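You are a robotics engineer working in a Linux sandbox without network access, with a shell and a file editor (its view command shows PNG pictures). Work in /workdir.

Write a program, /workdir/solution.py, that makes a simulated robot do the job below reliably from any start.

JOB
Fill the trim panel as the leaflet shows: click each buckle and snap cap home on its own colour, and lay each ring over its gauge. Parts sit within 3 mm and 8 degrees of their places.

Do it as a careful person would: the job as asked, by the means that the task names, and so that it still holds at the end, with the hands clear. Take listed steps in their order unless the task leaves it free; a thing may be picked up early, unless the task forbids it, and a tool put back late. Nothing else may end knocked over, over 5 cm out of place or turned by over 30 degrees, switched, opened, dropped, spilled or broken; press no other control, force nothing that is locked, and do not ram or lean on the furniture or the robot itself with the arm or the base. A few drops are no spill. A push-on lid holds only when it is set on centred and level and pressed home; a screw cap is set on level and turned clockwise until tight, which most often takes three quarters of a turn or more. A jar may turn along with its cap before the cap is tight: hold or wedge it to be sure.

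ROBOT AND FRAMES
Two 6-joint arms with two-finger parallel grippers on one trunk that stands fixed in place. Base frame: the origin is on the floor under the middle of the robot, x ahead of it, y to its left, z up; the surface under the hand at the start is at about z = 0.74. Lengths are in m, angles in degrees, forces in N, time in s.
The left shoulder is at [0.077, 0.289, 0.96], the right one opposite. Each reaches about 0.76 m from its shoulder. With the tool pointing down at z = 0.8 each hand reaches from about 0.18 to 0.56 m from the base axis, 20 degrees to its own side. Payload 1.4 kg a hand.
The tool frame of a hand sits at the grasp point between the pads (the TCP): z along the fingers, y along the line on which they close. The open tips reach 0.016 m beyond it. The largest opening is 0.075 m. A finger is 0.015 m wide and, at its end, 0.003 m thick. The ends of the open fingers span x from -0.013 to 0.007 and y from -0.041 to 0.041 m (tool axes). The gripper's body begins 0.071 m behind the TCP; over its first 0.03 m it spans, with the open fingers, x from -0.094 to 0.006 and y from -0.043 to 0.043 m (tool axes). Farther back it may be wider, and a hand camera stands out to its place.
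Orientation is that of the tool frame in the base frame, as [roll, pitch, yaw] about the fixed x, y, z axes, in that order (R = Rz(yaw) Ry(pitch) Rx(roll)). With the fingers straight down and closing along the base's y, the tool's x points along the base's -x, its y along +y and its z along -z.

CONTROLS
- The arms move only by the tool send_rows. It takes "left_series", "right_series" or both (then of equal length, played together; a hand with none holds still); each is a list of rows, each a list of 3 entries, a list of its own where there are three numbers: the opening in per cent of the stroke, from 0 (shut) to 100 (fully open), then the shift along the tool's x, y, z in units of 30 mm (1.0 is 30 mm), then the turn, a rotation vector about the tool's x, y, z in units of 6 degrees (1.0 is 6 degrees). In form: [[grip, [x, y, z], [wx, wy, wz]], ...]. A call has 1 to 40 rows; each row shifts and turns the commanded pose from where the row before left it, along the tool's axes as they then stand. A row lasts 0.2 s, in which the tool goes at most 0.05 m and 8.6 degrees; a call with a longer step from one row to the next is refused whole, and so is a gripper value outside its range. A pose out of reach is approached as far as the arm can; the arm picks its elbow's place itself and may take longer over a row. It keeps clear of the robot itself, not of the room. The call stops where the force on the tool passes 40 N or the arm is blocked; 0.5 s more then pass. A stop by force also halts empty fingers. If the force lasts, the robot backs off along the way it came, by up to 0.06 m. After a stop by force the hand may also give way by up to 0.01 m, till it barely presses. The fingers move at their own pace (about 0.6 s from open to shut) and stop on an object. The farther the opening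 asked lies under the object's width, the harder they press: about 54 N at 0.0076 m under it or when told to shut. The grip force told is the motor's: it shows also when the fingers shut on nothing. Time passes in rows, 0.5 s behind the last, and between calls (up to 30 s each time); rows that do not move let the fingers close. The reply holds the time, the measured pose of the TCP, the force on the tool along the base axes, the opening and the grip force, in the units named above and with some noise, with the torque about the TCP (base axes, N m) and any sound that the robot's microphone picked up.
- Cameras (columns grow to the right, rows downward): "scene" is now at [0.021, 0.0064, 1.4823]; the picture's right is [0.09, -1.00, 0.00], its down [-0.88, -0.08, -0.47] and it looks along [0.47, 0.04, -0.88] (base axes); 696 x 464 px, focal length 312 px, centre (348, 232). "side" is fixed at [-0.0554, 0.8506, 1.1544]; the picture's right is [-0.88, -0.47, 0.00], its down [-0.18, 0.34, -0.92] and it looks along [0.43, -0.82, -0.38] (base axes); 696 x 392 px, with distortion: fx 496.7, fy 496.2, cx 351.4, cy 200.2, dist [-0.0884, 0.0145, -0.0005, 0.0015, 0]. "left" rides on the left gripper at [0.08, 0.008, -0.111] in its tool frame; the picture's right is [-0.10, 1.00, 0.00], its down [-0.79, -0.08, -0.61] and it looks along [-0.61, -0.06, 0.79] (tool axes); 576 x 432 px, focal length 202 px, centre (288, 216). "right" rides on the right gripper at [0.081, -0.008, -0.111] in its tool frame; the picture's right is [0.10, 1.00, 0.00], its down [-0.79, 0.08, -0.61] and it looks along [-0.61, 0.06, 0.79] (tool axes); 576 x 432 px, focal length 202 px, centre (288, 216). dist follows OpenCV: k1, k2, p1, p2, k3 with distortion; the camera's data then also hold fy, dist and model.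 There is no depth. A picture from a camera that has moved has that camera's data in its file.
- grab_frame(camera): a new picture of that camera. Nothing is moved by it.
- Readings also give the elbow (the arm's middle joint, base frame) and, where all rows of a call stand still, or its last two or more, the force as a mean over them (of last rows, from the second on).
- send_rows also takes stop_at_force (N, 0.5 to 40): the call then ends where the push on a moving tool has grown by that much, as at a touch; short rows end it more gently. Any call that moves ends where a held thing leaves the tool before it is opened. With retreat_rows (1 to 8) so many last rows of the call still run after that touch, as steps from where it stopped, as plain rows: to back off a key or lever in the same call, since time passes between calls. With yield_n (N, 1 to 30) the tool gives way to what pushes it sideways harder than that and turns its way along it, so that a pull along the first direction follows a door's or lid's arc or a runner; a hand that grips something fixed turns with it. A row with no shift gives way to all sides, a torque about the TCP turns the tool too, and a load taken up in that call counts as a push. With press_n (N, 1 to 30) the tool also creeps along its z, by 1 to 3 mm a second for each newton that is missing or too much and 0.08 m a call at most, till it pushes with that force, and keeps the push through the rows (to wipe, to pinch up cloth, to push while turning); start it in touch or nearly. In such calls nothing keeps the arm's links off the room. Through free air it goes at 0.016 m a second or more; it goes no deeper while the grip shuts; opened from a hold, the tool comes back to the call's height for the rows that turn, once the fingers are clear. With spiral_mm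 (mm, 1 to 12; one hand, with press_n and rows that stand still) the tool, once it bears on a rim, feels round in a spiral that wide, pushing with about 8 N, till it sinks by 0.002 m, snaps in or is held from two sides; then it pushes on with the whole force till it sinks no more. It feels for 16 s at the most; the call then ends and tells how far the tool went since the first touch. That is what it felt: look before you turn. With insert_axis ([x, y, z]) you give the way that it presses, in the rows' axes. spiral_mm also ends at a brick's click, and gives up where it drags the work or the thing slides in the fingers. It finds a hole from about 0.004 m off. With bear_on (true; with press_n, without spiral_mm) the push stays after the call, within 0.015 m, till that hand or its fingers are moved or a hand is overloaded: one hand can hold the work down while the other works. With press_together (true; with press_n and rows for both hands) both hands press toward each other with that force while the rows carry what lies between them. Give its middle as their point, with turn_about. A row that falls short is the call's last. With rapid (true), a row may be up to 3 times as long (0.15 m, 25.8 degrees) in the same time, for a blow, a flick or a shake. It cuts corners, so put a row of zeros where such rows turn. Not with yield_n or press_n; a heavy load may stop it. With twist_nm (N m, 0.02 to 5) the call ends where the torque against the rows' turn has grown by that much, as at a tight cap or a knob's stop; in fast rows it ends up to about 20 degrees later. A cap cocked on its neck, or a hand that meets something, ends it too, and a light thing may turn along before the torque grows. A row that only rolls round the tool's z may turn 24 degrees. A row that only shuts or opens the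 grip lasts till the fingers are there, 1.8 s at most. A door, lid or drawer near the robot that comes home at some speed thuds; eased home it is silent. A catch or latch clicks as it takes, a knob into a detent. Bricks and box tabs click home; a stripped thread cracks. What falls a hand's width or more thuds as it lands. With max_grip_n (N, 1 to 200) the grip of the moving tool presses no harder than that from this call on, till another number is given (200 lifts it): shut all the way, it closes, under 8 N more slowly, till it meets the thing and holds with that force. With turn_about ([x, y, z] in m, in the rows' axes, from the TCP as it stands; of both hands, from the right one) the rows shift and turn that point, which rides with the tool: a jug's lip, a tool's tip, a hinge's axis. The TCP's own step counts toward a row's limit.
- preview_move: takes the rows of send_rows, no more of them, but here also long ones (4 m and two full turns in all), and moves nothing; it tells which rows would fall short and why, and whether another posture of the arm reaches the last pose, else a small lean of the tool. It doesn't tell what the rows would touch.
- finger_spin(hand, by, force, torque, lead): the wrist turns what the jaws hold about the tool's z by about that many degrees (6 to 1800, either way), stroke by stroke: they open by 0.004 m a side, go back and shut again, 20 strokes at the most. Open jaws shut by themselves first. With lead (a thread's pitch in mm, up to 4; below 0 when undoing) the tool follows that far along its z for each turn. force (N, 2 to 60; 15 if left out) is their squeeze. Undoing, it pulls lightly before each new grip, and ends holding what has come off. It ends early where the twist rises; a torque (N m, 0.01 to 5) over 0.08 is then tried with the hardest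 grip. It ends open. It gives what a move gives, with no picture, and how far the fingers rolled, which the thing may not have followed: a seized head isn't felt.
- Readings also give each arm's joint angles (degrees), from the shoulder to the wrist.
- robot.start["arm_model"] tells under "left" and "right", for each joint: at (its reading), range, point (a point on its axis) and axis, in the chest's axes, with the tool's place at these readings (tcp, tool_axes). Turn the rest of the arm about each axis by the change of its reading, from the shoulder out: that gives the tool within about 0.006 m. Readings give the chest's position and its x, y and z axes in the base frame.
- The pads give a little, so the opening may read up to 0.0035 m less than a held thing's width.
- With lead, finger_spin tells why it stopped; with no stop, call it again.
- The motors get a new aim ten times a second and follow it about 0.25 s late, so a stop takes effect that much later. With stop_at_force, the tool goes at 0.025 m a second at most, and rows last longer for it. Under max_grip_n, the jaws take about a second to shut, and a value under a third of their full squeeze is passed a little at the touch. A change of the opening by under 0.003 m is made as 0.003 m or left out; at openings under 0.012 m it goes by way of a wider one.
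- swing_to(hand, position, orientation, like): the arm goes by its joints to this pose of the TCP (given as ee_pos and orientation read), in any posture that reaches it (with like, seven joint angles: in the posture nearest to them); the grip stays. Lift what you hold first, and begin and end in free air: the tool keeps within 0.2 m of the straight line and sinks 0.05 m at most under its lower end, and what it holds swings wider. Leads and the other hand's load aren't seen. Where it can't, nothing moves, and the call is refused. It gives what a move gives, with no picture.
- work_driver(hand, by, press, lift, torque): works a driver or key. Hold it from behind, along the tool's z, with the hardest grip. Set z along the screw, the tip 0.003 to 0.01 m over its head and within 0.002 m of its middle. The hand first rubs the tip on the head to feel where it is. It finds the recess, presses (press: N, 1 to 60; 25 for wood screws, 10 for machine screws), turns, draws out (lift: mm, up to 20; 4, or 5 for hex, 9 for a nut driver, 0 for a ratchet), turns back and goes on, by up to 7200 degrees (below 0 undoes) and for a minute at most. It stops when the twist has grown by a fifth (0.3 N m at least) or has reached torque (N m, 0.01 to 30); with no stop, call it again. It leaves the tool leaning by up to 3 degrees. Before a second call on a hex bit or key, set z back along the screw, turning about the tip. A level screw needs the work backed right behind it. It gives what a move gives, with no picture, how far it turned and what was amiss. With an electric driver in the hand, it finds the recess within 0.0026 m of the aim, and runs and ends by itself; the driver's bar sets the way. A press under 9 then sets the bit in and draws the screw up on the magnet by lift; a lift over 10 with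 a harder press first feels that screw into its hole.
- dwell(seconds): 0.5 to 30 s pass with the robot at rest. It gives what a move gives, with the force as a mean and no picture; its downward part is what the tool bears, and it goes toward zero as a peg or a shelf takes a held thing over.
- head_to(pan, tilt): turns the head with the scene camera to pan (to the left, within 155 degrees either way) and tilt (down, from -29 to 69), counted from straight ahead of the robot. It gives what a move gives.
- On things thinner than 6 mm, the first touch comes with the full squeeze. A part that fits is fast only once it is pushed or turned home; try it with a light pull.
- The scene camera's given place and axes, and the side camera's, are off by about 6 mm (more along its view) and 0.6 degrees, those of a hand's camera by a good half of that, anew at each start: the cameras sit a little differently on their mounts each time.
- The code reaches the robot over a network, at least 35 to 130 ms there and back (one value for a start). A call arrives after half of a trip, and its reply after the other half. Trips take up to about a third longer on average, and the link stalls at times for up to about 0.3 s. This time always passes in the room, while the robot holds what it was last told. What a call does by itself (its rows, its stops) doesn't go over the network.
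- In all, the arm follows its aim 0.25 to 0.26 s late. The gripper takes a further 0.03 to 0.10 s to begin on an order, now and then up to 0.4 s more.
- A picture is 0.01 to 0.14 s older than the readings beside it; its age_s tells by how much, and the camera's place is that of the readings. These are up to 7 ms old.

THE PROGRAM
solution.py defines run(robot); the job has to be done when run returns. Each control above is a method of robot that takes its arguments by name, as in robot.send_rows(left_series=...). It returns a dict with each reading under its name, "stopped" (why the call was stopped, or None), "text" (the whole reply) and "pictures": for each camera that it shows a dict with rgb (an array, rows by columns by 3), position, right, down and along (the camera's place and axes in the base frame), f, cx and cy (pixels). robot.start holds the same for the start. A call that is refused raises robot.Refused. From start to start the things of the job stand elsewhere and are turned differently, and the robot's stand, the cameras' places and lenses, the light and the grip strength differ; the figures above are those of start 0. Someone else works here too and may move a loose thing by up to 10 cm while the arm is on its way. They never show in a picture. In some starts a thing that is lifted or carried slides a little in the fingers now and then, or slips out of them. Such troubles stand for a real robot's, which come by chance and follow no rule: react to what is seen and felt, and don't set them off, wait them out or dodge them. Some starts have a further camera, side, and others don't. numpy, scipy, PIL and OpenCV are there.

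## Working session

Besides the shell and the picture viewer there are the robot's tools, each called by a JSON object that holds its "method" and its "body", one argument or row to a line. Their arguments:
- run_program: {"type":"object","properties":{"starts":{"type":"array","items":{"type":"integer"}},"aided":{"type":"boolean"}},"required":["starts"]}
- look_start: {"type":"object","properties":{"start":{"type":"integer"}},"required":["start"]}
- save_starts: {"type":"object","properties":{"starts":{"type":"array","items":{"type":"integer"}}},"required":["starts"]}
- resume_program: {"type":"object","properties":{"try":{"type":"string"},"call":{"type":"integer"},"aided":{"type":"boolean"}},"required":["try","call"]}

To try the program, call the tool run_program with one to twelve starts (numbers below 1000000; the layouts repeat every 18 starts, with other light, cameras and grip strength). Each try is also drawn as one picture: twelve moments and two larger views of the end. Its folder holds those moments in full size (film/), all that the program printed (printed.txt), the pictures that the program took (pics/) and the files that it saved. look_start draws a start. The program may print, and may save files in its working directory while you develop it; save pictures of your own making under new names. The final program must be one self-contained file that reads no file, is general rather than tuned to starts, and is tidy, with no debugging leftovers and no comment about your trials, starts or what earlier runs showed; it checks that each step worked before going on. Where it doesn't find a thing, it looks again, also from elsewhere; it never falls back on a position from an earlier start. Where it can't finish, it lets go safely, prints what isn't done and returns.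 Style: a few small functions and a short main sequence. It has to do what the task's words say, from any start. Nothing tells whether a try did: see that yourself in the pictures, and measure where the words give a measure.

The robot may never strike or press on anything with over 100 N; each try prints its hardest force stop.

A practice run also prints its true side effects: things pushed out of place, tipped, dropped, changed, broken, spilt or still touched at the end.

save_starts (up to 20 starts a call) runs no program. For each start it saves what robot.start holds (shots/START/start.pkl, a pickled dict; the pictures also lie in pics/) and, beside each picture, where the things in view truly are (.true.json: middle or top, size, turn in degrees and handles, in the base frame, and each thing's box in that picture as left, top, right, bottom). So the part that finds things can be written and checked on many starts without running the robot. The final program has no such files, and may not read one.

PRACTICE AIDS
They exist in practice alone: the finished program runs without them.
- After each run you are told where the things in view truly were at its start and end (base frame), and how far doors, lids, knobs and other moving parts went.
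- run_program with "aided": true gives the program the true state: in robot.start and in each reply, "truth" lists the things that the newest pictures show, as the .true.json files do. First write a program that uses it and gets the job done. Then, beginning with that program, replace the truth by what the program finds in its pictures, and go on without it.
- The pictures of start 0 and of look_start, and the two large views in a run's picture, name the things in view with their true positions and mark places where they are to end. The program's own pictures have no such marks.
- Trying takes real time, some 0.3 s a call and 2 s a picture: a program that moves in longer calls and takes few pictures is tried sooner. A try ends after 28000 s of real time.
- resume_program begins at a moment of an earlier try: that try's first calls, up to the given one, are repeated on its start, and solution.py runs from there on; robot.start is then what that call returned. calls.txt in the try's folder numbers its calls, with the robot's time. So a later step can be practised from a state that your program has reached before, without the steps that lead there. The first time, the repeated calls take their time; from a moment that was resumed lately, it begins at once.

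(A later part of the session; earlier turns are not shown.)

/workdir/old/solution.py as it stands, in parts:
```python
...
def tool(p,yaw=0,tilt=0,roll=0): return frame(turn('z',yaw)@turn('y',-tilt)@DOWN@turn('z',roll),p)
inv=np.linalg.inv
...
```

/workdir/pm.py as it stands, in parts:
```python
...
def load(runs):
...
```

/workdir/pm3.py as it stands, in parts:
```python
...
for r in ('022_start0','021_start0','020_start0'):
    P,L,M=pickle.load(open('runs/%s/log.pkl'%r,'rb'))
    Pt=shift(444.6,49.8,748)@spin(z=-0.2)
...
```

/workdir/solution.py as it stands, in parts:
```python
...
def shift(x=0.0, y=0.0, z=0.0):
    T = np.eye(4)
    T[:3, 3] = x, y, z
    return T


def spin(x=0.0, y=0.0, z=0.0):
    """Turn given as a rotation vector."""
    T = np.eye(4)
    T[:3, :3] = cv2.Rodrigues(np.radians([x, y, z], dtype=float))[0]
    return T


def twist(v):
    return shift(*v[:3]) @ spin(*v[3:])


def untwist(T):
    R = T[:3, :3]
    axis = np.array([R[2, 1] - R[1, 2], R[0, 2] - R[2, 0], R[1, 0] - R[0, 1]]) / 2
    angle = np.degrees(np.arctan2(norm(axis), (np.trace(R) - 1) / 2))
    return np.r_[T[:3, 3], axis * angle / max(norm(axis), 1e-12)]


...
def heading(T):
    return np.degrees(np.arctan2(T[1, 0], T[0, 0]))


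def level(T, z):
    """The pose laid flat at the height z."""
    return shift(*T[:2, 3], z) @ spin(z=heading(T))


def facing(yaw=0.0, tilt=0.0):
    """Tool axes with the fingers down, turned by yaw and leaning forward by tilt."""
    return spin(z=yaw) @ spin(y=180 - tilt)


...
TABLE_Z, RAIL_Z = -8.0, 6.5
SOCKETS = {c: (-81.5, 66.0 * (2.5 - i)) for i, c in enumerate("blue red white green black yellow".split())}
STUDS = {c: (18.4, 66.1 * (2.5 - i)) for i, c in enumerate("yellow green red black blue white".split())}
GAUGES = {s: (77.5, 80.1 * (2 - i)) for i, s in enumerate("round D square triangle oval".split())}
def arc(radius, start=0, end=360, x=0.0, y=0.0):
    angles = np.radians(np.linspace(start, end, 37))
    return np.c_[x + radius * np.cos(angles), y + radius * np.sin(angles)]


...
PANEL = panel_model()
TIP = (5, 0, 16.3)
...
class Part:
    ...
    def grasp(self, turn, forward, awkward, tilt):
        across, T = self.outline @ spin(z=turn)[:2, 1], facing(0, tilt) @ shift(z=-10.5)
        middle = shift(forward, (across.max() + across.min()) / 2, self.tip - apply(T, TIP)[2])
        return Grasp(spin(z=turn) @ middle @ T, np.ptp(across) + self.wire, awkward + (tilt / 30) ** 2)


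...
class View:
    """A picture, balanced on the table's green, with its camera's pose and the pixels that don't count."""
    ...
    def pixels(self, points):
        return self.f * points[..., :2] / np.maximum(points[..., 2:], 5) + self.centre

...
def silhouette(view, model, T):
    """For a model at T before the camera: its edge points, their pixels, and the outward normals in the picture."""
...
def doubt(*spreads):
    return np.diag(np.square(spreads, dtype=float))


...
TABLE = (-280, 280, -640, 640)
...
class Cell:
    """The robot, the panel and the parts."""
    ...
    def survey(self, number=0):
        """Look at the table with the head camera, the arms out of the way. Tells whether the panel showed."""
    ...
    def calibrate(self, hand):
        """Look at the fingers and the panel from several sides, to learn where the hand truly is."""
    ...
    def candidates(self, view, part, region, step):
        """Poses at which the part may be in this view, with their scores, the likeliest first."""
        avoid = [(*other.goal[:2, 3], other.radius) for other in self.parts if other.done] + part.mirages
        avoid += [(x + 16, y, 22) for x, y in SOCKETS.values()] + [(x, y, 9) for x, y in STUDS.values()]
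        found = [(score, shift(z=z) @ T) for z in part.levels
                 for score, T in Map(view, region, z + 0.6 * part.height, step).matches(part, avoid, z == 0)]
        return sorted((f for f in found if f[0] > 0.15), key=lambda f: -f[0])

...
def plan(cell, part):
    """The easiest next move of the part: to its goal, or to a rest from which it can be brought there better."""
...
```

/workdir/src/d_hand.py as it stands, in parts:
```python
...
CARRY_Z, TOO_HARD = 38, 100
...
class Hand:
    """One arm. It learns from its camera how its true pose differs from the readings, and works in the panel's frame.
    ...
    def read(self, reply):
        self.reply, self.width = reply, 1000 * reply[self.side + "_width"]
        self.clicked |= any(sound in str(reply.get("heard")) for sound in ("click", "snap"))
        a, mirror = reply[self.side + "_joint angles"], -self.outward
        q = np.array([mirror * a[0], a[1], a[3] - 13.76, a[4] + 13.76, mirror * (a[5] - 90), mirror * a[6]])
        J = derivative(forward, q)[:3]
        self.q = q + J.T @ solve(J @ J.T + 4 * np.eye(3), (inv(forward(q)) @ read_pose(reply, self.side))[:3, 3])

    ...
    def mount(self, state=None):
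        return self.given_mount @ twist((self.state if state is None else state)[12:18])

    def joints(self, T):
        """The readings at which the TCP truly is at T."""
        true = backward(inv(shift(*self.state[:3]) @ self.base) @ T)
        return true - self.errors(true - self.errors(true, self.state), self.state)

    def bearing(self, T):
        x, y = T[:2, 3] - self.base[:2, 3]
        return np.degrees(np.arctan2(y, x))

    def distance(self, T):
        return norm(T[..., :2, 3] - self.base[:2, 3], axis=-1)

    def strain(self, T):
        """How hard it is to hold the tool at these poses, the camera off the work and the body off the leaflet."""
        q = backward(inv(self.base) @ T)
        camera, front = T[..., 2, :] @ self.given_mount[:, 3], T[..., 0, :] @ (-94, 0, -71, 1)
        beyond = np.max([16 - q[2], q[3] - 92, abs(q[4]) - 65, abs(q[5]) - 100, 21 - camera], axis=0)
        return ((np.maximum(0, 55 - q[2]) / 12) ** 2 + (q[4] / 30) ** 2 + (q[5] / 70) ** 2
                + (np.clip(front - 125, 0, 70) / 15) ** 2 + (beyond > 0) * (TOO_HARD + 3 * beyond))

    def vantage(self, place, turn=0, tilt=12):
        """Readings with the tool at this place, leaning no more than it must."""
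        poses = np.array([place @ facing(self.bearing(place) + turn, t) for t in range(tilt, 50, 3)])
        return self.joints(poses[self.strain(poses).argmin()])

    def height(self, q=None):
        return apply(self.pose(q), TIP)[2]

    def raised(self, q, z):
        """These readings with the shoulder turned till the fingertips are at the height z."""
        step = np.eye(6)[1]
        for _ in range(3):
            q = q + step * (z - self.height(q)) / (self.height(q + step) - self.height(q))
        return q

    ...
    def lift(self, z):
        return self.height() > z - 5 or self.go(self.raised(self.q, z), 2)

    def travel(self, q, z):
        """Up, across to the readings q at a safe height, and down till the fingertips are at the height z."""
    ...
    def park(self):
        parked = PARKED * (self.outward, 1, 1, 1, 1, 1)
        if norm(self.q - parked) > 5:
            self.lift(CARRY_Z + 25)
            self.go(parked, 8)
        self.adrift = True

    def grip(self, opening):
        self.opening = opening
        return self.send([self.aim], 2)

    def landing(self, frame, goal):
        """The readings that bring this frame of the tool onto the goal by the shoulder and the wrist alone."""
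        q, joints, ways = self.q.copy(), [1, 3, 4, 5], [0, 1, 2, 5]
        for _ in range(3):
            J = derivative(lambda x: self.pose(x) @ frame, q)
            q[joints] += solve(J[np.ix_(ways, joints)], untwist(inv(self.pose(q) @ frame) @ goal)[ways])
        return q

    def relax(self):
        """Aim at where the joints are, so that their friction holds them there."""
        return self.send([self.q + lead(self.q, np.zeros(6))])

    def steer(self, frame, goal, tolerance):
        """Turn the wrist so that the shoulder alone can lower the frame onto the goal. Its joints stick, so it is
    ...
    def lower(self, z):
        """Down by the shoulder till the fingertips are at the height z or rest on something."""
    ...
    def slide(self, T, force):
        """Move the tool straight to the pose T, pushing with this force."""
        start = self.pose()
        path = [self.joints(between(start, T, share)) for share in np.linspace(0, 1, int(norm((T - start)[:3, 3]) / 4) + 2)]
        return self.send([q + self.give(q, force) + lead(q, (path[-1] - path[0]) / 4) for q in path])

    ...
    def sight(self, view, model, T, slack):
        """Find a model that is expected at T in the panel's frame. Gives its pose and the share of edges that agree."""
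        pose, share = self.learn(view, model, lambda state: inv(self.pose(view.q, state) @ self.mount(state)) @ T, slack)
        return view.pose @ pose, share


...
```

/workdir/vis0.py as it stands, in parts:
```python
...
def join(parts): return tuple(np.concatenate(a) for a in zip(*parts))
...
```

```bash
cd /workdir; cat > src/f_skills.py <<'E'

# ---------------------------------------------------------------- skills

def loosely(part, mm, degrees, dz=0.5):
    """The doubt about a part that lies on a known level."""
    return doubt(mm, mm, dz, 0.3, 0.3, degrees if part.period > 15 else 0.01)


def locate(cell, part):
    """Find the part with the head camera, then from nearby with a hand's. Tells whether it was found."""
    found = cell.candidates(cell.scene, part, TABLE, 2)
    if not found or len(part.mirages) > 3:
        part.mirages.clear()
        return False
    part.pose = found[0][1]
    hand, (x, y) = min(cell.hands, key=lambda hand: hand.distance(part.pose)), part.pose[:2, 3]
    back = spin(z=hand.bearing(part.pose))[:2, 0] * max(50, hand.distance(part.pose) - 600)
    hand.opening = 75
    hand.travel(hand.vantage(shift(*(x, y) - back, 65)), 55)
    view, seen = cell.look(hand, part), []
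    for score, T in cell.candidates(view, part, (x - 150, x + 150, y - 150, y + 150), 1.5)[:4]:
        pose, _, share = align(view, part.model, inv(view.pose) @ T, loosely(part, 4, 6, 2), True)
        if share > 0.6 and score + share > 0.95:
            seen.append((score + share, level(view.pose @ pose, T[2, 3])))
    if seen:
        part.pose = hand.sight(view, part.model, max(seen, key=lambda s: s[0])[1], loosely(part, 3, 3))[0]
    else:
        part.mirages.append((x, y, 15))
    return bool(seen)


def reach(cell, hand, part, tool):
    """Bring the tool over its place on the part, by sight. Tells whether the part is still there."""
    z = min(part.levels, key=lambda z: abs(z - part.pose[2, 3]))
    if not hand.travel(hand.joints(part.pose @ tool), z + part.height + 9):
        return False
    for _ in range(3):
        part.pose, share = hand.sight(cell.look(hand, part), part.model, level(part.pose, z), loosely(part, 3, 3))
        if share < 0.6 or hand.steer(inv(tool), part.pose, 1.0):
            break
    return share >= 0.6


def pick(cell, hand, part, grasp):
    """Take the part. Tells whether it is in the hand."""
    hand.opening = grasp.width + 15
    if not reach(cell, hand, part, grasp.tool):
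        return False
    hand.lower(max(part.pose[2, 3] + part.tip, TABLE_Z))
    hand.steer(inv(grasp.tool), part.pose, 1.0)
    hand.grip(0)
    astray = untwist(inv(grasp.tool) @ inv(part.pose) @ hand.pose())
    hand.held = twist(astray * (-1, 0, -1, 0, -1, 0)) @ inv(grasp.tool)
    if abs(hand.width - grasp.width + 1.5) > 3.5:
        let_go(hand, part)
    return hand.held is not None


def let_go(hand, part):
    hand.relax()
    hand.grip(max(hand.width + 14, 35))
    part.pose, hand.held = hand.pose() @ hand.held, None
    hand.lift(CARRY_Z)


def drag(cell, hand, part):
    """Draw a part that lies too far for a grasp nearer with the fingertips: leaning sideways, the hand reaches farther."""
    def fingertips(place):
        lean = spin(z=hand.bearing(place)) @ shift(3, 0, part.height) @ facing(0, 57) @ spin(z=90 * hand.outward)
        return shift(*place[:3, 3]) @ lean @ shift(*-np.array(TIP))

    hand.opening = 0
    if reach(cell, hand, part, inv(part.pose) @ fingertips(part.pose)):
        ways = np.concatenate([arc(length) for length in (30, 50, 80, 120)])
        lines = part.pose[:2, 3] + ways[:, None] * np.linspace(0, 1, 13)[:, None]
        room = cell.room(part, lines)
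        tight = np.maximum(0, np.minimum(room[:, :1] + np.arange(13), part.radius + 10) - room).max(1)
        far = np.maximum(norm(lines[:, -1] - hand.base[:2, 3], axis=1), 640)
        end = shift(*lines[np.argmin(far + 8 * tight + 0.03 * norm(ways, axis=1)), -1], part.pose[2, 3])
        hand.lower(part.pose[2, 3] + 2)
        hand.slide(shift(z=hand.height() - end[2, 3] - part.height) @ fingertips(end), (0, 0, -3))
    hand.lift(CARRY_Z)


def put_down(cell, hand, part, rest=None):
    """Set the part on the table: at this rest, or else at the easiest one."""
    if rest is None:
        rests, cramped = cell.rests(part)
        rests = rests[:, None] @ part.alike
        cost = hand.strain(rests @ inv(hand.held)) + cramped[:, None] + norm(rests - hand.pose(), axis=(2, 3)) / 100
        rest = rests[np.unravel_index(cost.argmin(), cost.shape)]
    for _ in range(2):
        if hand.holding() and hand.travel(hand.joints(rest @ inv(hand.held)), TABLE_Z + 14):
            hand.steer(hand.held, rest, 2.5)
            hand.lower(TABLE_Z - 6)
            break
    let_go(hand, part)


def line_up(cell, hand, part, goal, z, tolerance):
    """Carry the part to z above the goal and line it up, by sight. Tells whether it is still in the hand."""
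    taken = hand.held
    if not hand.travel(hand.joints(goal @ inv(taken)), goal[2, 3] + part.tip + z):
        return False
    for _ in range(5):
        slack = doubt(2.5, 1, 1, 1, 3, 4 if part.period > 15 else 0.01)
        pose, _, share = align(cell.look(hand, part), part.model, inv(hand.mount()) @ taken, slack, True)
        hand.held = hand.mount() @ pose if share > 0.5 else taken
        if not hand.holding() or hand.steer(hand.held, goal, tolerance):
            break
    return hand.holding()


def off_goal(hand, goal):
    return untwist(inv(goal) @ hand.pose() @ hand.held)


def click_buckle(cell, hand, part, goal):
    """Set the tongue down before its socket, slide it in and push it home."""
    start = goal @ shift(x=-32)
    if not line_up(cell, hand, part, start, 9, 0.6):
        return False
    hand.lower(hand.height(hand.landing(hand.held, start)))
    hand.steer(hand.held, start, 0.6)
    for x in (-14, 2):
        hand.slide(goal @ shift(x=x) @ inv(hand.held), (0.5, 0, -1.5))
    if all(abs(off_goal(hand, goal)[:3] + (1, 0, 0)) < (4, 2.5, 2.5)):
        hand.press((1, 0, -0.08), (20, 25, 30, 35))
    if not hand.clicked:
        hand.slide(start @ inv(hand.held), (-1, 0, 0))
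    return hand.clicked


def snap_cap(cell, hand, part, goal):
    """Set the cap on its stud and push it home."""
    if not line_up(cell, hand, part, goal @ shift(z=4), 7, 0.4):
        return False
    hand.lower(goal[2, 3])
    return hand.press((0, 0, -1), (8, 13, 19, 25) if off_goal(hand, goal)[2] < 4.3 else (5,))


def lay_ring(cell, hand, part, goal):
    """Lower the ring over its gauge till the fingertips are on the panel."""
    if not line_up(cell, hand, part, goal @ shift(z=2.5), 10, 0.4):
        return False
    hand.lower(-3)
    return hand.height() < 2.5


def lies_home(cell, hand, part):
    """Whether the ring is seen flat round its gauge."""
    view = cell.look(hand, part)
    pose, _, share = align(view, part.model, inv(view.pose) @ part.goal, doubt(3, 3, 0.5, 3, 3, 4), True)
    off = untwist(inv(part.goal) @ view.pose @ pose)
    return share > 0.5 and norm(off[:2]) < 2.8 and norm(off[3:5]) < 5 and (abs(off[5]) < 7.5 or part.period == 15)


# ---------------------------------------------------------------- the job

FITTING = {Tongue: click_buckle, Cap: snap_cap, Ring: lay_ring}


def fit(cell, hand, part, goal):
    """Put the held part in its place and let go of it there."""
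    hand.clicked = False
    for _ in range(3):
        if hand.holding() and FITTING[type(part)](cell, hand, part, goal):
            let_go(hand, part)
            part.done = not isinstance(part, Ring) or lies_home(cell, hand, part)
            return


def advance(cell, part):
    """Bring the part one move nearer to its place, and leave the hand empty."""
    move = plan(cell, part)
    hand = move.hand
    cell.park(but=hand)
    if move.start is None:
        return drag(cell, hand, part)
    part.pose = move.start
    if pick(cell, hand, part, move.grasp) and move.final:
        fit(cell, hand, part, move.end)
    if hand.held is not None:
        put_down(cell, hand, part, None if move.final else move.end)


def work_on(cell, part, tries):
    for number in range(tries):
        if not part.done and cell.survey(number // 2) and locate(cell, part):
            advance(cell, part)


def run(robot):
    cell = Cell(robot)
    if cell.survey():
        for hand in cell.hands:
            cell.calibrate(hand)
        for kind in (Tongue, Cap, Ring):
            for tries in (6, 10):
                for part in cell.parts:
                    if isinstance(part, kind):
                        work_on(cell, part, tries)
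    cell.park()
    missing = [part.name for part in cell.parts if not part.done]
    print("Not done: " + ", ".join(missing) if missing else "All parts are in their places.")
E
python - <<'E'
p='src/d_hand.py'; s=open(p).read()
s=s.replace('''    def landing(''','''    def holding(self):
        return self.held is not None and self.width > 10

    def landing(''')
open(p,'w').write(s)
E
cat > xl.py <<'E'

import pickle,time,copy,os
np.set_printoptions(precision=1,suppress=True,linewidth=200)
LOG=[]; MOVES=[]; CELL=[None]
def note(*a): print('   ',*[('%.2f'%x if isinstance(x,float) else x) for x in a])
_look=Hand.look; _send=Hand.send; _learn=Hand.learn
TC='blue red white green black yellow'.split(); CC='yellow green red black blue'.split()
def look(self,tag=None):
    pic={}
    grab=self.robot.grab_frame
    class R:
        def grab_frame(s,**k): r=grab(**k); pic.update(r['pictures'][k['camera']]); pic['truth']=r.get('truth'); return r
    robot=self.robot; self.robot=R(); v=_look(self); self.robot=robot
    LOG.append(dict(pic=pic,side=self.side,q=v.q,pose=v.pose,mount=self.mount(),width=self.width,tag=tag,state=self.state,cov=self.cov,base=self.base,given=self.given_mount,aim=self.aim,qr=self.q,held=self.held,play=self.play,fits=[],aligns=[],call=robot.n))
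    v.log=LOG[-1]; return v
def send(self,aims,*a,**k):
    q0=self.q; r=_send(self,aims,*a,**k); MOVES.append(dict(side=self.side,aim=np.array(aims[-1]),q0=q0,q=self.q,n=len(aims),reply={k:v for k,v in self.reply.items() if k not in('pictures','truth')},pose=self.pose(),nlog=len(LOG),call=self.robot.n))
    if not r: note('STOPPED',self.robot.n,self.reply['stopped'][:110])
    h=self.reply.get('heard')
    if h and 'snap' not in str(h): note('HEARD',h)
    return r
def learn(self,view,model,*a,**k):
    b=self.pose(); pose,share=_learn(self,view,model,*a,**k); view.log['fits'].append((model is PANEL,pose,share,untwist(inv(b)@self.pose()))); view.log['pose']=view.pose; return pose,share
Hand.look=look; Hand.send=send; Hand.learn=learn
_align=align
def align(view,model,T,cov,*a,**k):
    r=_align(view,model,T,cov,*a,**k)
    if hasattr(view,'log') and model is not PANEL: view.log['aligns'].append((T,cov,r[0],r[2]))
    return r
def force(h): return np.array(h.reply.get(h.side+'_mean force',h.reply[h.side+'_wrist_force']))
class Counting:
    def __init__(s,robot): s.r=robot; s.start=robot.start; s.Refused=robot.Refused; s.n=0
    def __getattr__(s,k):
        f=getattr(s.r,k)
        def call(**a): s.n+=1; return f(**a)
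        return call
def checkpoint(cell,label,**more):
    r=cell.robot; sc=cell.scene
    hands=[{**h.__dict__,'robot':None,'reply':{k:v for k,v in h.reply.items() if k!='pictures'}} for h in cell.hands]
    st=dict(panel=cell.panel,scene={**sc.__dict__,'image':sc.image.astype(np.float16)},hands=hands,parts=[dict(pose=p.pose,done=p.done,mirages=p.mirages) for p in cell.parts],more=more)
    pickle.dump(st,open('ck%04d.pkl'%r.n,'wb'))
def restore(robot,run,n):
    st=pickle.load(open('/workdir/runs/%s/ck%04d.pkl'%(run,n),'rb')); cell=Cell.__new__(Cell); cell.panel=st['panel']; cell.robot=robot; robot.n=n
    cell.scene=View.__new__(View); cell.scene.__dict__.update(st['scene']); cell.scene.image=cell.scene.image.astype(np.float32); cell.hands=[Hand.__new__(Hand) for _ in 'lr']
    for h,d in zip(cell.hands,st['hands']): h.__dict__.update(d); h.robot=robot
    cell.parts=[*map(Tongue, SOCKETS), *map(Cap, STUDS), *map(Ring, GAUGES)]
    for p,d in zip(cell.parts,st['parts']): p.__dict__.update(d)
    return cell
def shares(n0): return ' '.join('%d:%s/%s'%(i,'%d'%(100*LOG[i]['fits'][0][2]) if LOG[i]['fits'] else '',','.join('%d'%(100*a[3]) for a in LOG[i]['aligns'])) for i in range(n0,len(LOG)))
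def flat(T): return np.r_[T[:3,3],heading(T)]
def tiltof(T): return np.degrees(np.arccos(-T[2,2]))
def truth(cell,part,P):
    ts=[t for t in (LOG[-1]['pic']['truth'] or []) if part.name.split()[1][:3] in t['name']]
    if not ts: return ''
    t=min(ts,key=lambda x:norm(1000*np.array(x['centre'])[:2]-(cell.panel@P)[:2,3])); return 'T%s y%s t%s'%([round(1000*c) for c in t['centre']],t['yaw'],t['tilt'])
def wrap(name,after,before=None):
    f=globals()[name]
    def g(*a,**k):
        n0=len(LOG); b=before(*a) if before else None; r=f(*a,**k); after(r,n0,b,*a); return r
    globals()[name]=g
def _b(cell,part): checkpoint(cell,part.name); print('==',part.name,'call',cell.robot.n)
wrap('locate',lambda r,n0,b,cell,part: note('locate',r,flat(part.pose) if part.pose is not None else None,shares(n0)),_b)
wrap('plan',lambda m,n0,b,cell,part: note('plan',m.hand.side,'cost %.0f tilt %.0f'%(m.cost,tiltof(m.grasp.tool)),'DRAG' if m.start is None else 'final' if m.final else flat(m.end)))
wrap('pick',lambda r,n0,b,cell,hand,part,grasp: note('pick',r,'w %.1f/%.1f'%(hand.width,grasp.width),untwist(grasp.tool@hand.held) if r else '',shares(n0)))
wrap('line_up',lambda r,n0,b,cell,hand,part,goal,z,tol: note('lined',r,'w %.1f'%hand.width,'slip',untwist(inv(b)@hand.held),'aim',untwist(inv(goal)@hand.pose(hand.raised(hand.q,hand.height(hand.landing(hand.held,goal))))@hand.held),shares(n0),truth(cell,part,goal)),lambda cell,hand,*a:hand.held)
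wrap('off_goal',lambda r,n0,b,hand,goal: note('off',r,'tip %.1f'%hand.height()))
wrap('lay_ring',lambda r,n0,b,cell,hand,part,goal: (note('laid',r),off_goal(hand,goal)))
wrap('lies_home',lambda r,n0,b,cell,hand,part: note('home',r,untwist(inv(part.goal)@LOG[-1]['pose']@LOG[-1]['aligns'][-1][2]),shares(n0),truth(cell,part,part.goal)))
wrap('drag',lambda r,n0,b,cell,hand,part: note('dragged from',flat(part.pose),shares(n0)))
wrap('put_down',lambda r,n0,b,cell,hand,part,*a: note('put',flat(part.pose)))
_press=Hand.press
def press(self,*a):
    n=self.robot.n; r=_press(self,*a); note('press',r,self.robot.n-n); return r
Hand.press=press
_run=run
def logged(f,robot):
    robot=Counting(robot)
    try: f(robot)
    finally: pickle.dump((None,LOG,MOVES),open('log.pkl','wb'))
def run(robot): logged(_run,robot)
E
cat > mk.sh <<'E'
#!/bin/sh
cd /workdir; cat src/*.py xl.py "$@" > solution.py; python -c "import solution"
E
chmod +x mk.sh
cat > x9.py <<'E'
def job(robot):
    cell=Cell(robot); cell.survey()
    for hand in cell.hands: cell.calibrate(hand)
    for part in cell.parts: work_on(cell,part,3)
    cell.park(); print([p.name for p in cell.parts if not p.done])
def run(robot): logged(job,robot)
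E
./mk.sh x9.py
```

```text
(no output)
```

{"method": "run_program", "body": {
  "starts": [0],
  "aided": true
}}

```text
start 0: the program ran to its end; ended at 1332 s after 825 calls; force stops 0; side effects: none; picture: runs/025_start0/film.png
truly, at the start (base frame, m): round ring middle [0.421, -0.311, 0.757], turned -83.0 degrees; d-shaped ring middle [0.328, -0.234, 0.757], turned -83.0 degrees; square ring middle [0.492, -0.214, 0.757], turned -83.0 degrees; triangle ring middle [0.343, -0.321, 0.757], turned -83.0 degrees; oval ring middle [0.41, -0.224, 0.757], turned -83.0 degrees; buckle tongue middle [0.41, 0.45, 0.746], turned -113.0 degrees; buckle tongue middle [0.313, 0.313, 0.746], turned -83.0 degrees; buckle tongue middle [0.557, 0.334, 0.746], turned -100.0 degrees; buckle tongue middle [0.479, 0.321, 0.746], turned -66.0 degrees; buckle tongue middle [0.317, 0.404, 0.746], turned -71.0 degrees; buckle tongue middle [0.39, 0.312, 0.746], turned -82.0 degrees; snap cap middle [0.276, 0.076, 0.745], turned -66.0 degrees; snap cap middle [0.281, -0.132, 0.745], turned 90.0 degrees; snap cap middle [0.425, -0.396, 0.745], turned 27.0 degrees; snap cap middle [0.283, 0.128, 0.745], turned 146.0 degrees; snap cap middle [0.314, 0.016, 0.745], turned 164.0 degrees
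truly, at the end (base frame, m): round ring middle [0.522, 0.21, 0.751], turned -37.0 degrees; d-shaped ring middle [0.278, -0.161, 0.743], turned -120.0 degrees; square ring middle [0.523, 0.05, 0.751], turned -91.0 degrees; triangle ring middle [0.526, -0.03, 0.751], turned -90.0 degrees; oval ring middle [0.522, -0.11, 0.751], turned -90.0 degrees; buckle tongue middle [0.362, 0.215, 0.754], turned -90.0 degrees; buckle tongue middle [0.362, 0.149, 0.754], turned -90.0 degrees; buckle tongue middle [0.362, 0.083, 0.754], turned -90.0 degrees; buckle tongue middle [0.362, 0.017, 0.754], turned -90.0 degrees; buckle tongue middle [0.362, -0.049, 0.754], turned -90.0 degrees; buckle tongue middle [0.362, -0.115, 0.754], turned -90.0 degrees; snap cap middle [0.463, 0.215, 0.756], turned -36.0 degrees; snap cap middle [0.463, 0.149, 0.756], turned 135.0 degrees; snap cap middle [0.463, 0.083, 0.756], turned 87.0 degrees; snap cap middle [0.463, 0.017, 0.756], turned 162.0 degrees; snap cap middle [0.463, -0.049, 0.756], turned -165.0 degrees
   60.1]
== round ring call 604
    locate True [-163.6   27.2   -7.7    0. ] 83:97/92,91,26,32,92
    plan left cost 1 tilt 8 final
    pick True w 46.4/46.9 [-0.3  0.  -0.9  0.   0.   0. ] 84:65/93 85:69/96
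    lined True w 46.4 slip [-1.   0.1  0.4 -0.   0.   0. ] aim [ 0.2 -0.5  0.  -0.1 -0.3  0.3] 86:63/86 87:61/85 88:58/85 T[526, 210, 763] y-37.0 t1
    home True [ 0.2 -1.   0.2 -0.9 -0.1  2.7] 89:66/98 T[522, 210, 751] y-37.0 t0
== D ring call 641
    locate True [-114.4 -282.9    6.3    6.7] 90:75/97,92,75,72,97
    plan right cost 7 tilt 8 [-167. -210.   -8.  -30.]
    pick True w 46.6/46.3 [ 0.8  0.   0.4  0.  -0.3  0. ] 91:53/94
    put [-163.3 -209.1   -4.2  -30.3]
== D ring call 663
    locate False [-172.  -208.     6.5  -30. ] 92:32/
== D ring call 671
    locate True [ -26.9 -271.8    6.4    5.2] 93:97/63,60,46,69,65
    plan right cost 7 tilt 8 [-167.   30.   -8.    0.]
    pick False w 61.6/46.3  94:90/57
== square ring call 682
    locate True [  47.1 -263.8    6.9    7.2] 95:93/92,87,27,33,92
    plan right cost 4 tilt 34 final
    pick True w 39.6/39.8 [ 0.   0.   0.8  0.  -0.4  0. ] 96:91/91 97:92/91 98:86/88
    lined True w 39.6 slip [-0.3 -0.1 -0.2 -0.3  0.3  0.8] aim [ 0.2 -0.1  0.  -0.3 -0.3 -0.1] 99:96/89 100:93/94 101:88/93 102:94/93 103:86/93 T[525, 51, 758] y-91.0 t1
    lined True w 39.6 slip [ 0.3 -0.  -0.1 -0.1 -0.2  0.1] aim [-0.1  0.1 -0.  -0.6 -0.6  0.1] 104:95/93 105:94/93 106:92/94 107:89/95 T[524, 51, 758] y-91.0 t1
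    home True [ 0.7  0.2  0.4 -0.3 -1.  -0.5] 108:90/65 T[523, 50, 751] y-91.0 t0
== triangle ring call 750
    locate True [-103.8 -371.2    6.4    6.7] 109:97/98,96,72,48,98
    plan right cost 2 tilt 20 final
    pick True w 45.5/46.4 [ 0.9  0.5  0.5 -0.1  0.1  0. ] 110:38/96 111:40/93 112:39/93
    lined True w 45.5 slip [ 1.1  0.4  0.2  0.3 -1.   0.1] aim [ 0.  -0.2  0.  -0.7 -1.5  0.2] 113:95/84 114:97/84 115:97/85 116:96/89 117:98/82 T[526, -30, 762] y-89.0 t2
    home True [ 1.8  1.6 -0.1  0.9 -0.1  0.5] 118:97/85 T[526, -30, 751] y-90.0 t0
== oval ring call 794
    locate True [ -32.8 -273.     6.7    7.2] 119:96/98,77,55,98,98
    plan right cost 2 tilt 24 final
    pick True w 50.6/50.8 [-0.1  0.   0.1  0.  -0.2  0. ] 120:95/77 121:91/77
    lined True w 50.6 slip [ 0.8 -0.3  0.2  0.  -0.7 -0.1] aim [ 0.2  0.2  0.   0.2 -0.6  0.2] 122:96/85 123:92/83 124:94/85 T[523, -108, 762] y-90.0 t1
    home True [ 0.9  0.4  0.2  0.4  2.4 -0.1] 125:99/75 T[522, -110, 751] y-90.0 t0
['white cap', 'D ring']
```

```bash
cd /workdir; head -c 9000 runs/025_start0/printed.txt
```

```text
== blue buckle call 26
    locate True [-32.7 400.6  -7.7 -23.1] 8:74/95,51,95
    plan left cost 1 tilt 8 final
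    pick True w 35.0/35.6 [-0.2  0.   0.   0.   0.5  0. ] 9:90/92 10:89/93 11:87/93
    lined True w 35.0 slip [-1.4 -0.1  0.  -0.  -1.  -1.1] aim [-0.3 -0.8 -0.  -0.5 -1.   0.6] 12:92/89 13:93/93 T[337, 212, 763] y-88.0 t92
    off [-2.   0.8  0.2  0.3  0.8 -0.1] tip 2.0
    STOPPED 57 stopped in row 8 (left hand): the arm was blocked (hand on something outside); the commanded pose is now the m
    press True 3
== red buckle call 64
    locate True [-130.7  262.9   -7.9    6.5] 14:92/94,46,39,35,95
    plan left cost 0 tilt 8 final
    pick True w 35.0/35.6 [-0.8  0.  -0.2  0.   0.1  0. ] 15:94/95
    lined True w 35.0 slip [ 1.3 -0.3  0.1 -0.2 -1.1 -0.4] aim [ 0.4  0.   0.  -0.4 -0.7 -0.4] 16:85/84 17:85/78 18:84/92 T[336, 146, 764] y-90.0 t91
    off [-1.8  0.3 -0.8  0.3  0.6 -0.1] tip 1.2
    press True 2
== white buckle call 97
    locate True [112.5 284.9  -7.8  -9.2] 19:83/91,58,46,13,92
    plan left cost 4 tilt 32 final
    pick True w 35.0/35.6 [-0.6  0.   0.3  0.  -0.   0. ] 20:66/90
    lined True w 35.0 slip [ 1.6 -0.2  1.   0.2 -1.2 -0.1] aim [ 1.2  0.1  0.1  0.4 -0.8 -0.2] 21:85/72 22:83/67 23:86/72 24:85/72 25:85/78 T[337, 77, 767] y-90.0 t92
    off [-1.7  1.  -0.3  0.5 -0.1  0.3] tip 0.2
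    press True 2
== green buckle call 186
    locate True [ 34.6 271.2  -8.1  23.5] 26:92/90,47,90
    plan left cost 1 tilt 8 final
    pick True w 35.0/35.6 [0.1 0.  0.7 0.  0.2 0. ] 27:83/90 28:81/88 29:84/85
    lined True w 35.0 slip [ 0.1 -0.3  0.3 -0.2 -0.5  0.2] aim [-0.6  0.2 -0.  -0.3 -0.5 -0.3] 30:78/82 31:81/87 32:82/85 T[334, 14, 762] y-90.0 t91
    off [-2.1  0.1  0.5 -0.   0.9 -0.3] tip 1.4
    press True 2
== black buckle call 225
    locate True [-126.3  353.7   -8.1   19.1] 33:97/78,44,35,81
    plan left cost 1 tilt 8 final
    pick True w 35.0/35.6 [-0.8  0.   0.2  0.   0.2  0. ] 34:94/90 35:95/79
    lined True w 35.0 slip [ 1.7  0.1  0.   0.  -1.2  0.1] aim [ 0.6  0.4  0.1  0.1 -1.  -0.4] 36:86/81 37:84/85 T[333, -51, 761] y-90.0 t91
    off [-0.6  0.1 -0.3  0.4  0.4 -0. ] tip 1.4
    press True 2
== yellow buckle call 262
    locate True [-54.2 261.5  -7.8   7.2] 38:93/98,57,98
    plan left cost 2 tilt 20 final
    pick True w 35.0/35.6 [ 0.2  0.  -0.4  0.  -0.2  0. ] 39:93/94
    lined True w 35.0 slip [ 0.5 -0.  -0.5  0.1 -0.7 -0.1] aim [-0.5 -0.1 -0.   0.1 -0.6 -0.5] 40:83/90 T[332, -117, 758] y-90.0 t90
    off [-1.3 -0.4  0.3  0.1 -0.  -0.2] tip 2.9
    press True 2
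== yellow cap call 294
    locate True [-168.3   25.3   -8.2    0. ] 41:93/100,96
    plan left cost 0 tilt 8 final
    pick True w 18.5/19.5 [-1.   0.  -0.5  0.   0.1  0. ] 42:83/100
    lined True w 18.5 slip [-0.  -0.1 -0.2 -0.   0.5 -0. ] aim [ 0.3 -0.3  0.   0.   0.8  0.3] 43:94/86 44:95/87 45:94/93 46:94/93 T[467, 214, 769] y-36.0 t1
    off [-0.5  0.3 -0.4  0.   1.1  0.4] tip 4.8
    press True 3
== green cap call 334
    locate True [-43.3 -46.1   0.2  -0. ] 47:91/80,83
    plan left cost 0 tilt 8 final
    pick False w 35.4/19.5  48:88/42
== green cap call 348
    locate True [-42.2 -44.6   0.2  -0. ] 49:94/25,81,72
    plan left cost 0 tilt 8 final
    pick False w 35.4/19.5  50:90/33
== green cap call 362
    locate True [-163.3 -181.6   -8.1   -0. ] 51:93/89,78,89
    plan left cost 0 tilt 12 final
    pick True w 18.5/19.5 [-0.1  0.  -0.   0.   0.6  0. ] 52:89/100 53:86/100
    lined True w 18.5 slip [ 0.3 -0.1  0.1  0.  -0.2 -0. ] aim [ 0.1  0.1  0.  -0.2  0.   0. ] 54:94/73 55:91/73 T[466, 148, 770] y135.0 t1
    off [ 0.2  0.3 -1.  -0.2  0.3  0.1] tip 3.5
    press True 3
== red cap call 400
    locate True [ -17.2 -449.4   -8.1    0. ] 56:28/100,100,100
    plan right cost 2 tilt 26 final
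    pick True w 18.9/19.5 [ 0.3  0.   0.3  0.  -0.7  0. ] 57:5/100 58:4/100
    lined True w 18.9 slip [-0.   0.1 -0.1 -0.1  0.1 -0. ] aim [ 0.1  0.2  0.  -0.6 -0.  -0.1] 59:89/93 60:90/100 61:91/100 T[463, 84, 765] y87.0 t1
    off [-0.   0.1  0.7 -0.6  0.1 -0.2] tip 5.0
    press True 3
== black cap call 441
    locate True [-161.4   77.5   -8.     0. ] 62:96/96,55,50,73,96
    plan left cost 0 tilt 14 final
    pick True w 18.7/19.5 [-0.8  0.   0.3  0.  -0.   0. ] 63:90/100
    lined True w 18.7 slip [ 0.7 -0.1 -0.   0.   0.6 -0. ] aim [-0.   0.1 -0.   0.5  0.9 -0.2] 64:92/66 65:92/87 66:92/41 67:91/66 68:90/100 T[462, 19, 769] y161.0 t1
    off [-0.2  0.2 -0.1  0.6  1.  -0.2] tip 4.2
    press True 3
== blue cap call 504
    locate True [-126.3  -34.4   -8.    -0. ] 69:97/100,94,100
    plan right cost 4 tilt 12 final
    pick True w 18.5/19.5 [-0.6  0.  -4.1  0.   0.1  0. ] 70:79/88 71:92/88 72:80/88
    lined True w 18.5 slip [ 0.  0. -0.  0.  0.  0.] aim [-0.   0.6 -0.   0.7  0.1 -0.4] 73:95/40 74:95/40 75:96/40 76:93/40 T[462, -48, 764] y-165.0 t1
    off [-0.4  0.6  0.2  0.7  0.2 -0.4] tip 8.8
    press True 2
== white cap call 554
    locate False [-174.  -30.   -8.    0.] 77:94/46,22,37
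== white cap call 562
    locate False [-280.  638.   -8.    0.] 78:0/
== white cap call 570
    locate False [  94. -366.   -8.    0.] 79:73/42,50,60
== round ring call 578
    locate True [ -21.6 -361.2    6.8   -0. ] 80:95/98,40,89,41,98
    plan right cost 5 tilt 8 [-167.   30.   -8.   60.]
    pick True w 46.4/46.9 [-0.5  0.   0.2  0.   0.1  0. ] 81:90/95 82:89/96
    put [-164.7   30.1   -4.    60.1]
== round ring call 604
    locate True [-163.6   27.2   -7.7    0. ] 83:97/92,91,26,32,92
    plan left cost 1 tilt 8 final
    pick True w 46.4/46.9 [-0.3  0.  -0.9  0.   0.   0. ] 84:65/93 85:69/96
    lined True w 46.4 slip [-1.   0.1  0.4 -0.   0.   0. ] aim [ 0.2 -0.5  0.  -0.1 -0.3  0.3] 86:63/86 87:61/85 88:58/85 T[526, 210, 763] y-37.0 t1
    home True [ 0.2 -1.   0.2 -0.9 -0.1  2.7] 89:66/98 T[522, 210, 751] y-37.0 t0
== D ring call 641
    locate True [-114.4 -282.9    6.3    6.7] 90:75/97,92,75,72,97
    plan right cost 7 tilt 8 [-167. -210.   -8.  -30.]
    pick True w 46.6/46.3 [ 0.8  0.   0.4  0.  -0.3  0. ] 91:53/94
    put [-163.3 -209.1   -4.2  -30.3]
== D ring call 663
    locate False [-172.  -208.     6.5  -30. ] 92:32/
== D ring call 671
    locate True [ -26.9 -271.8    6.4    5.2] 93:97/63,60,46,69,65
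    plan right cost 7 tilt 8 [-167.   30.   -8.    0.]
    pick False w 61.6/46.3  94:90/57
== square ring call 682
    locate True [  47.1 -263.8    6.9    7.2] 95:93/92,87,27,33,92
    plan right cost 4 tilt 34 final
    pick True w 39.6/39.8 [ 0.   0.   0.8  0.  -0.4  0. ] 96:91/91 97:92/91 98:86/88
    lined True w 39.6 slip [-0.3 -0.1 -0.2 -0.3  0.3  0.8] aim [ 0.2 -0.1  0.  -0.3 -0.3 -0.1] 99:96/89 100:93/94 101:88/93 102:94/93 103:86/93 T[525, 51, 758] y-91.0 t1
    lined True w 39.6 slip [ 0.3 -0.  -0.1 -0.1 -0.2  0.1] aim [-0.1  0.1 -0.  -0.6 -0.6  0.1] 104:95/93 105:94/93 106:92/94 107:89/95 T[524, 51, 758] y-91.0 t1
    home True [ 0.7  0.2  0.4 -0.3 -1.  -0.5] 108:90/65 T[523, 50, 751] y-91.0 t0
== triangle ring call 750
    locate True [-103.8 -371.2    6.4    6.7] 109:97/98,96,72,48,98
    plan right cost 2 tilt 20 final
    pick True w 45.5/46.4 [ 0.9  0.5  0.5 -0.1  0.1  0. ] 110:38/96 111:40/93 112:39/93
    lined True w 45.5 slip [ 1.1  0.4  0.2  0.3 -1.   0.1] aim [ 0.  -0.2  0.  -0.7 -1.5  0.2] 113:95/84 114:97/84 115:97/85 116:96/89 117:98/82 T[526, -30, 762] y-89.0 t2
    home True [ 1.8  1.6 -0.1  0.9 -0.1  0.5] 118:97/85 T[526, -30, 751] y-90.0 t0
== oval ring call 794
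    locate True [ -32.8 -273.     6.7    7.2] 119:96/98,77,55,98,98
    plan right cost 2 tilt 24 final
    pick True w 50.6/50.8 [-0.1  0.   0.1  0.  -0.2  0. ] 120:95/77 121:91/77
    lined True w 50.6 slip [ 0.8 -0.3  0.2  0.  -0.7 -0.1] aim [ 0.2  0.2  0.   0.2 -0.6  0.2] 122:96/85 123:92/83 124:94/85 T[523, -108, 762] y-90.0 t1
    home True [ 0.9  0.4  0.2  0.4  2.4 -0.1] 125:99/75 T[522, -110, 751] y-90.0 t0
['white cap', 'D ring']
```

View /workdir/runs/025_start0/film.png

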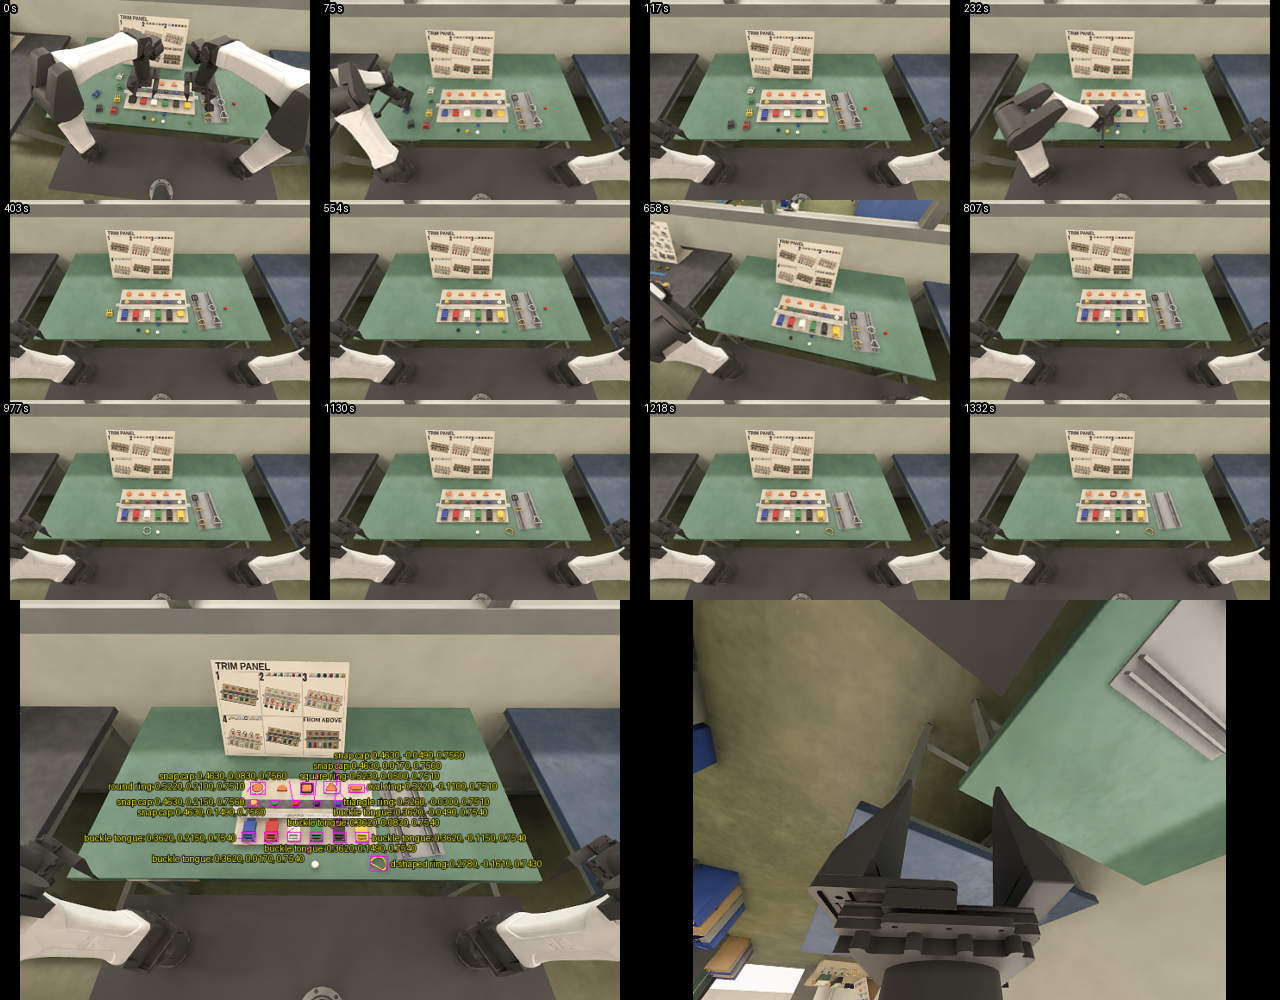

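```bash
cd /workdir; cat > vp.py <<'E'
from solution import *
import sys
# vp.py RUN "[idx]" part-index [zoom]  : crop round last align (or whole picture if zoom=0)
_,L,M=pickle.load(open('runs/%s/log.pkl'%sys.argv[1],'rb')); parts=[*map(Tongue, SOCKETS), *map(Cap, STUDS), *map(Ring, GAUGES)]
ims=[]; Z=int(sys.argv[3]) if len(sys.argv)>3 else 0
for it in eval(sys.argv[2]):
    i,p,k=(list(it)+[-1])[:3] if isinstance(it,tuple) else (it,None,-1)
    l=L[i]; im=l['pic']['rgb'][...,::-1].copy(); v=View(l['pic'],l['pose'])
    if Z and l['aligns']:
        T=l['aligns'][k][2]; c=v.pixels(T[:3,3]); h=int(180/Z); c=np.clip(c,h,np.array([576,432])-h).astype(int)
        a=cv2.resize(im[c[1]-h:c[1]+h,c[0]-h:c[0]+h],(360,360),interpolation=cv2.INTER_CUBIC); b=a.copy()
        if p is not None:
            for u in silhouette(v,parts[p].model,T)[1]: cv2.circle(b,tuple(np.round((u-c+h+.5)*180/h-.5).astype(int)),1,(255,0,255),-1)
        im=np.vstack([a,b])
    cv2.putText(im,str(i),(4,18),0,.6,(255,255,0),2); ims.append(im)
n=min(5 if Z else 3,len(ims)); ims+=[ims[0]*0]*(-len(ims)%n); cv2.imwrite('v/a.png',np.vstack([np.hstack(ims[i:i+n]) for i in range(0,len(ims),n)]))
E
python vp.py 025_start0 "[77,92,47]"; cp v/a.png v/b.png; python vp.py 025_start0 "[(77,11,0),(75,10),(66,9),(68,9),(108,14)]" 6
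```

```text
(no output)
```

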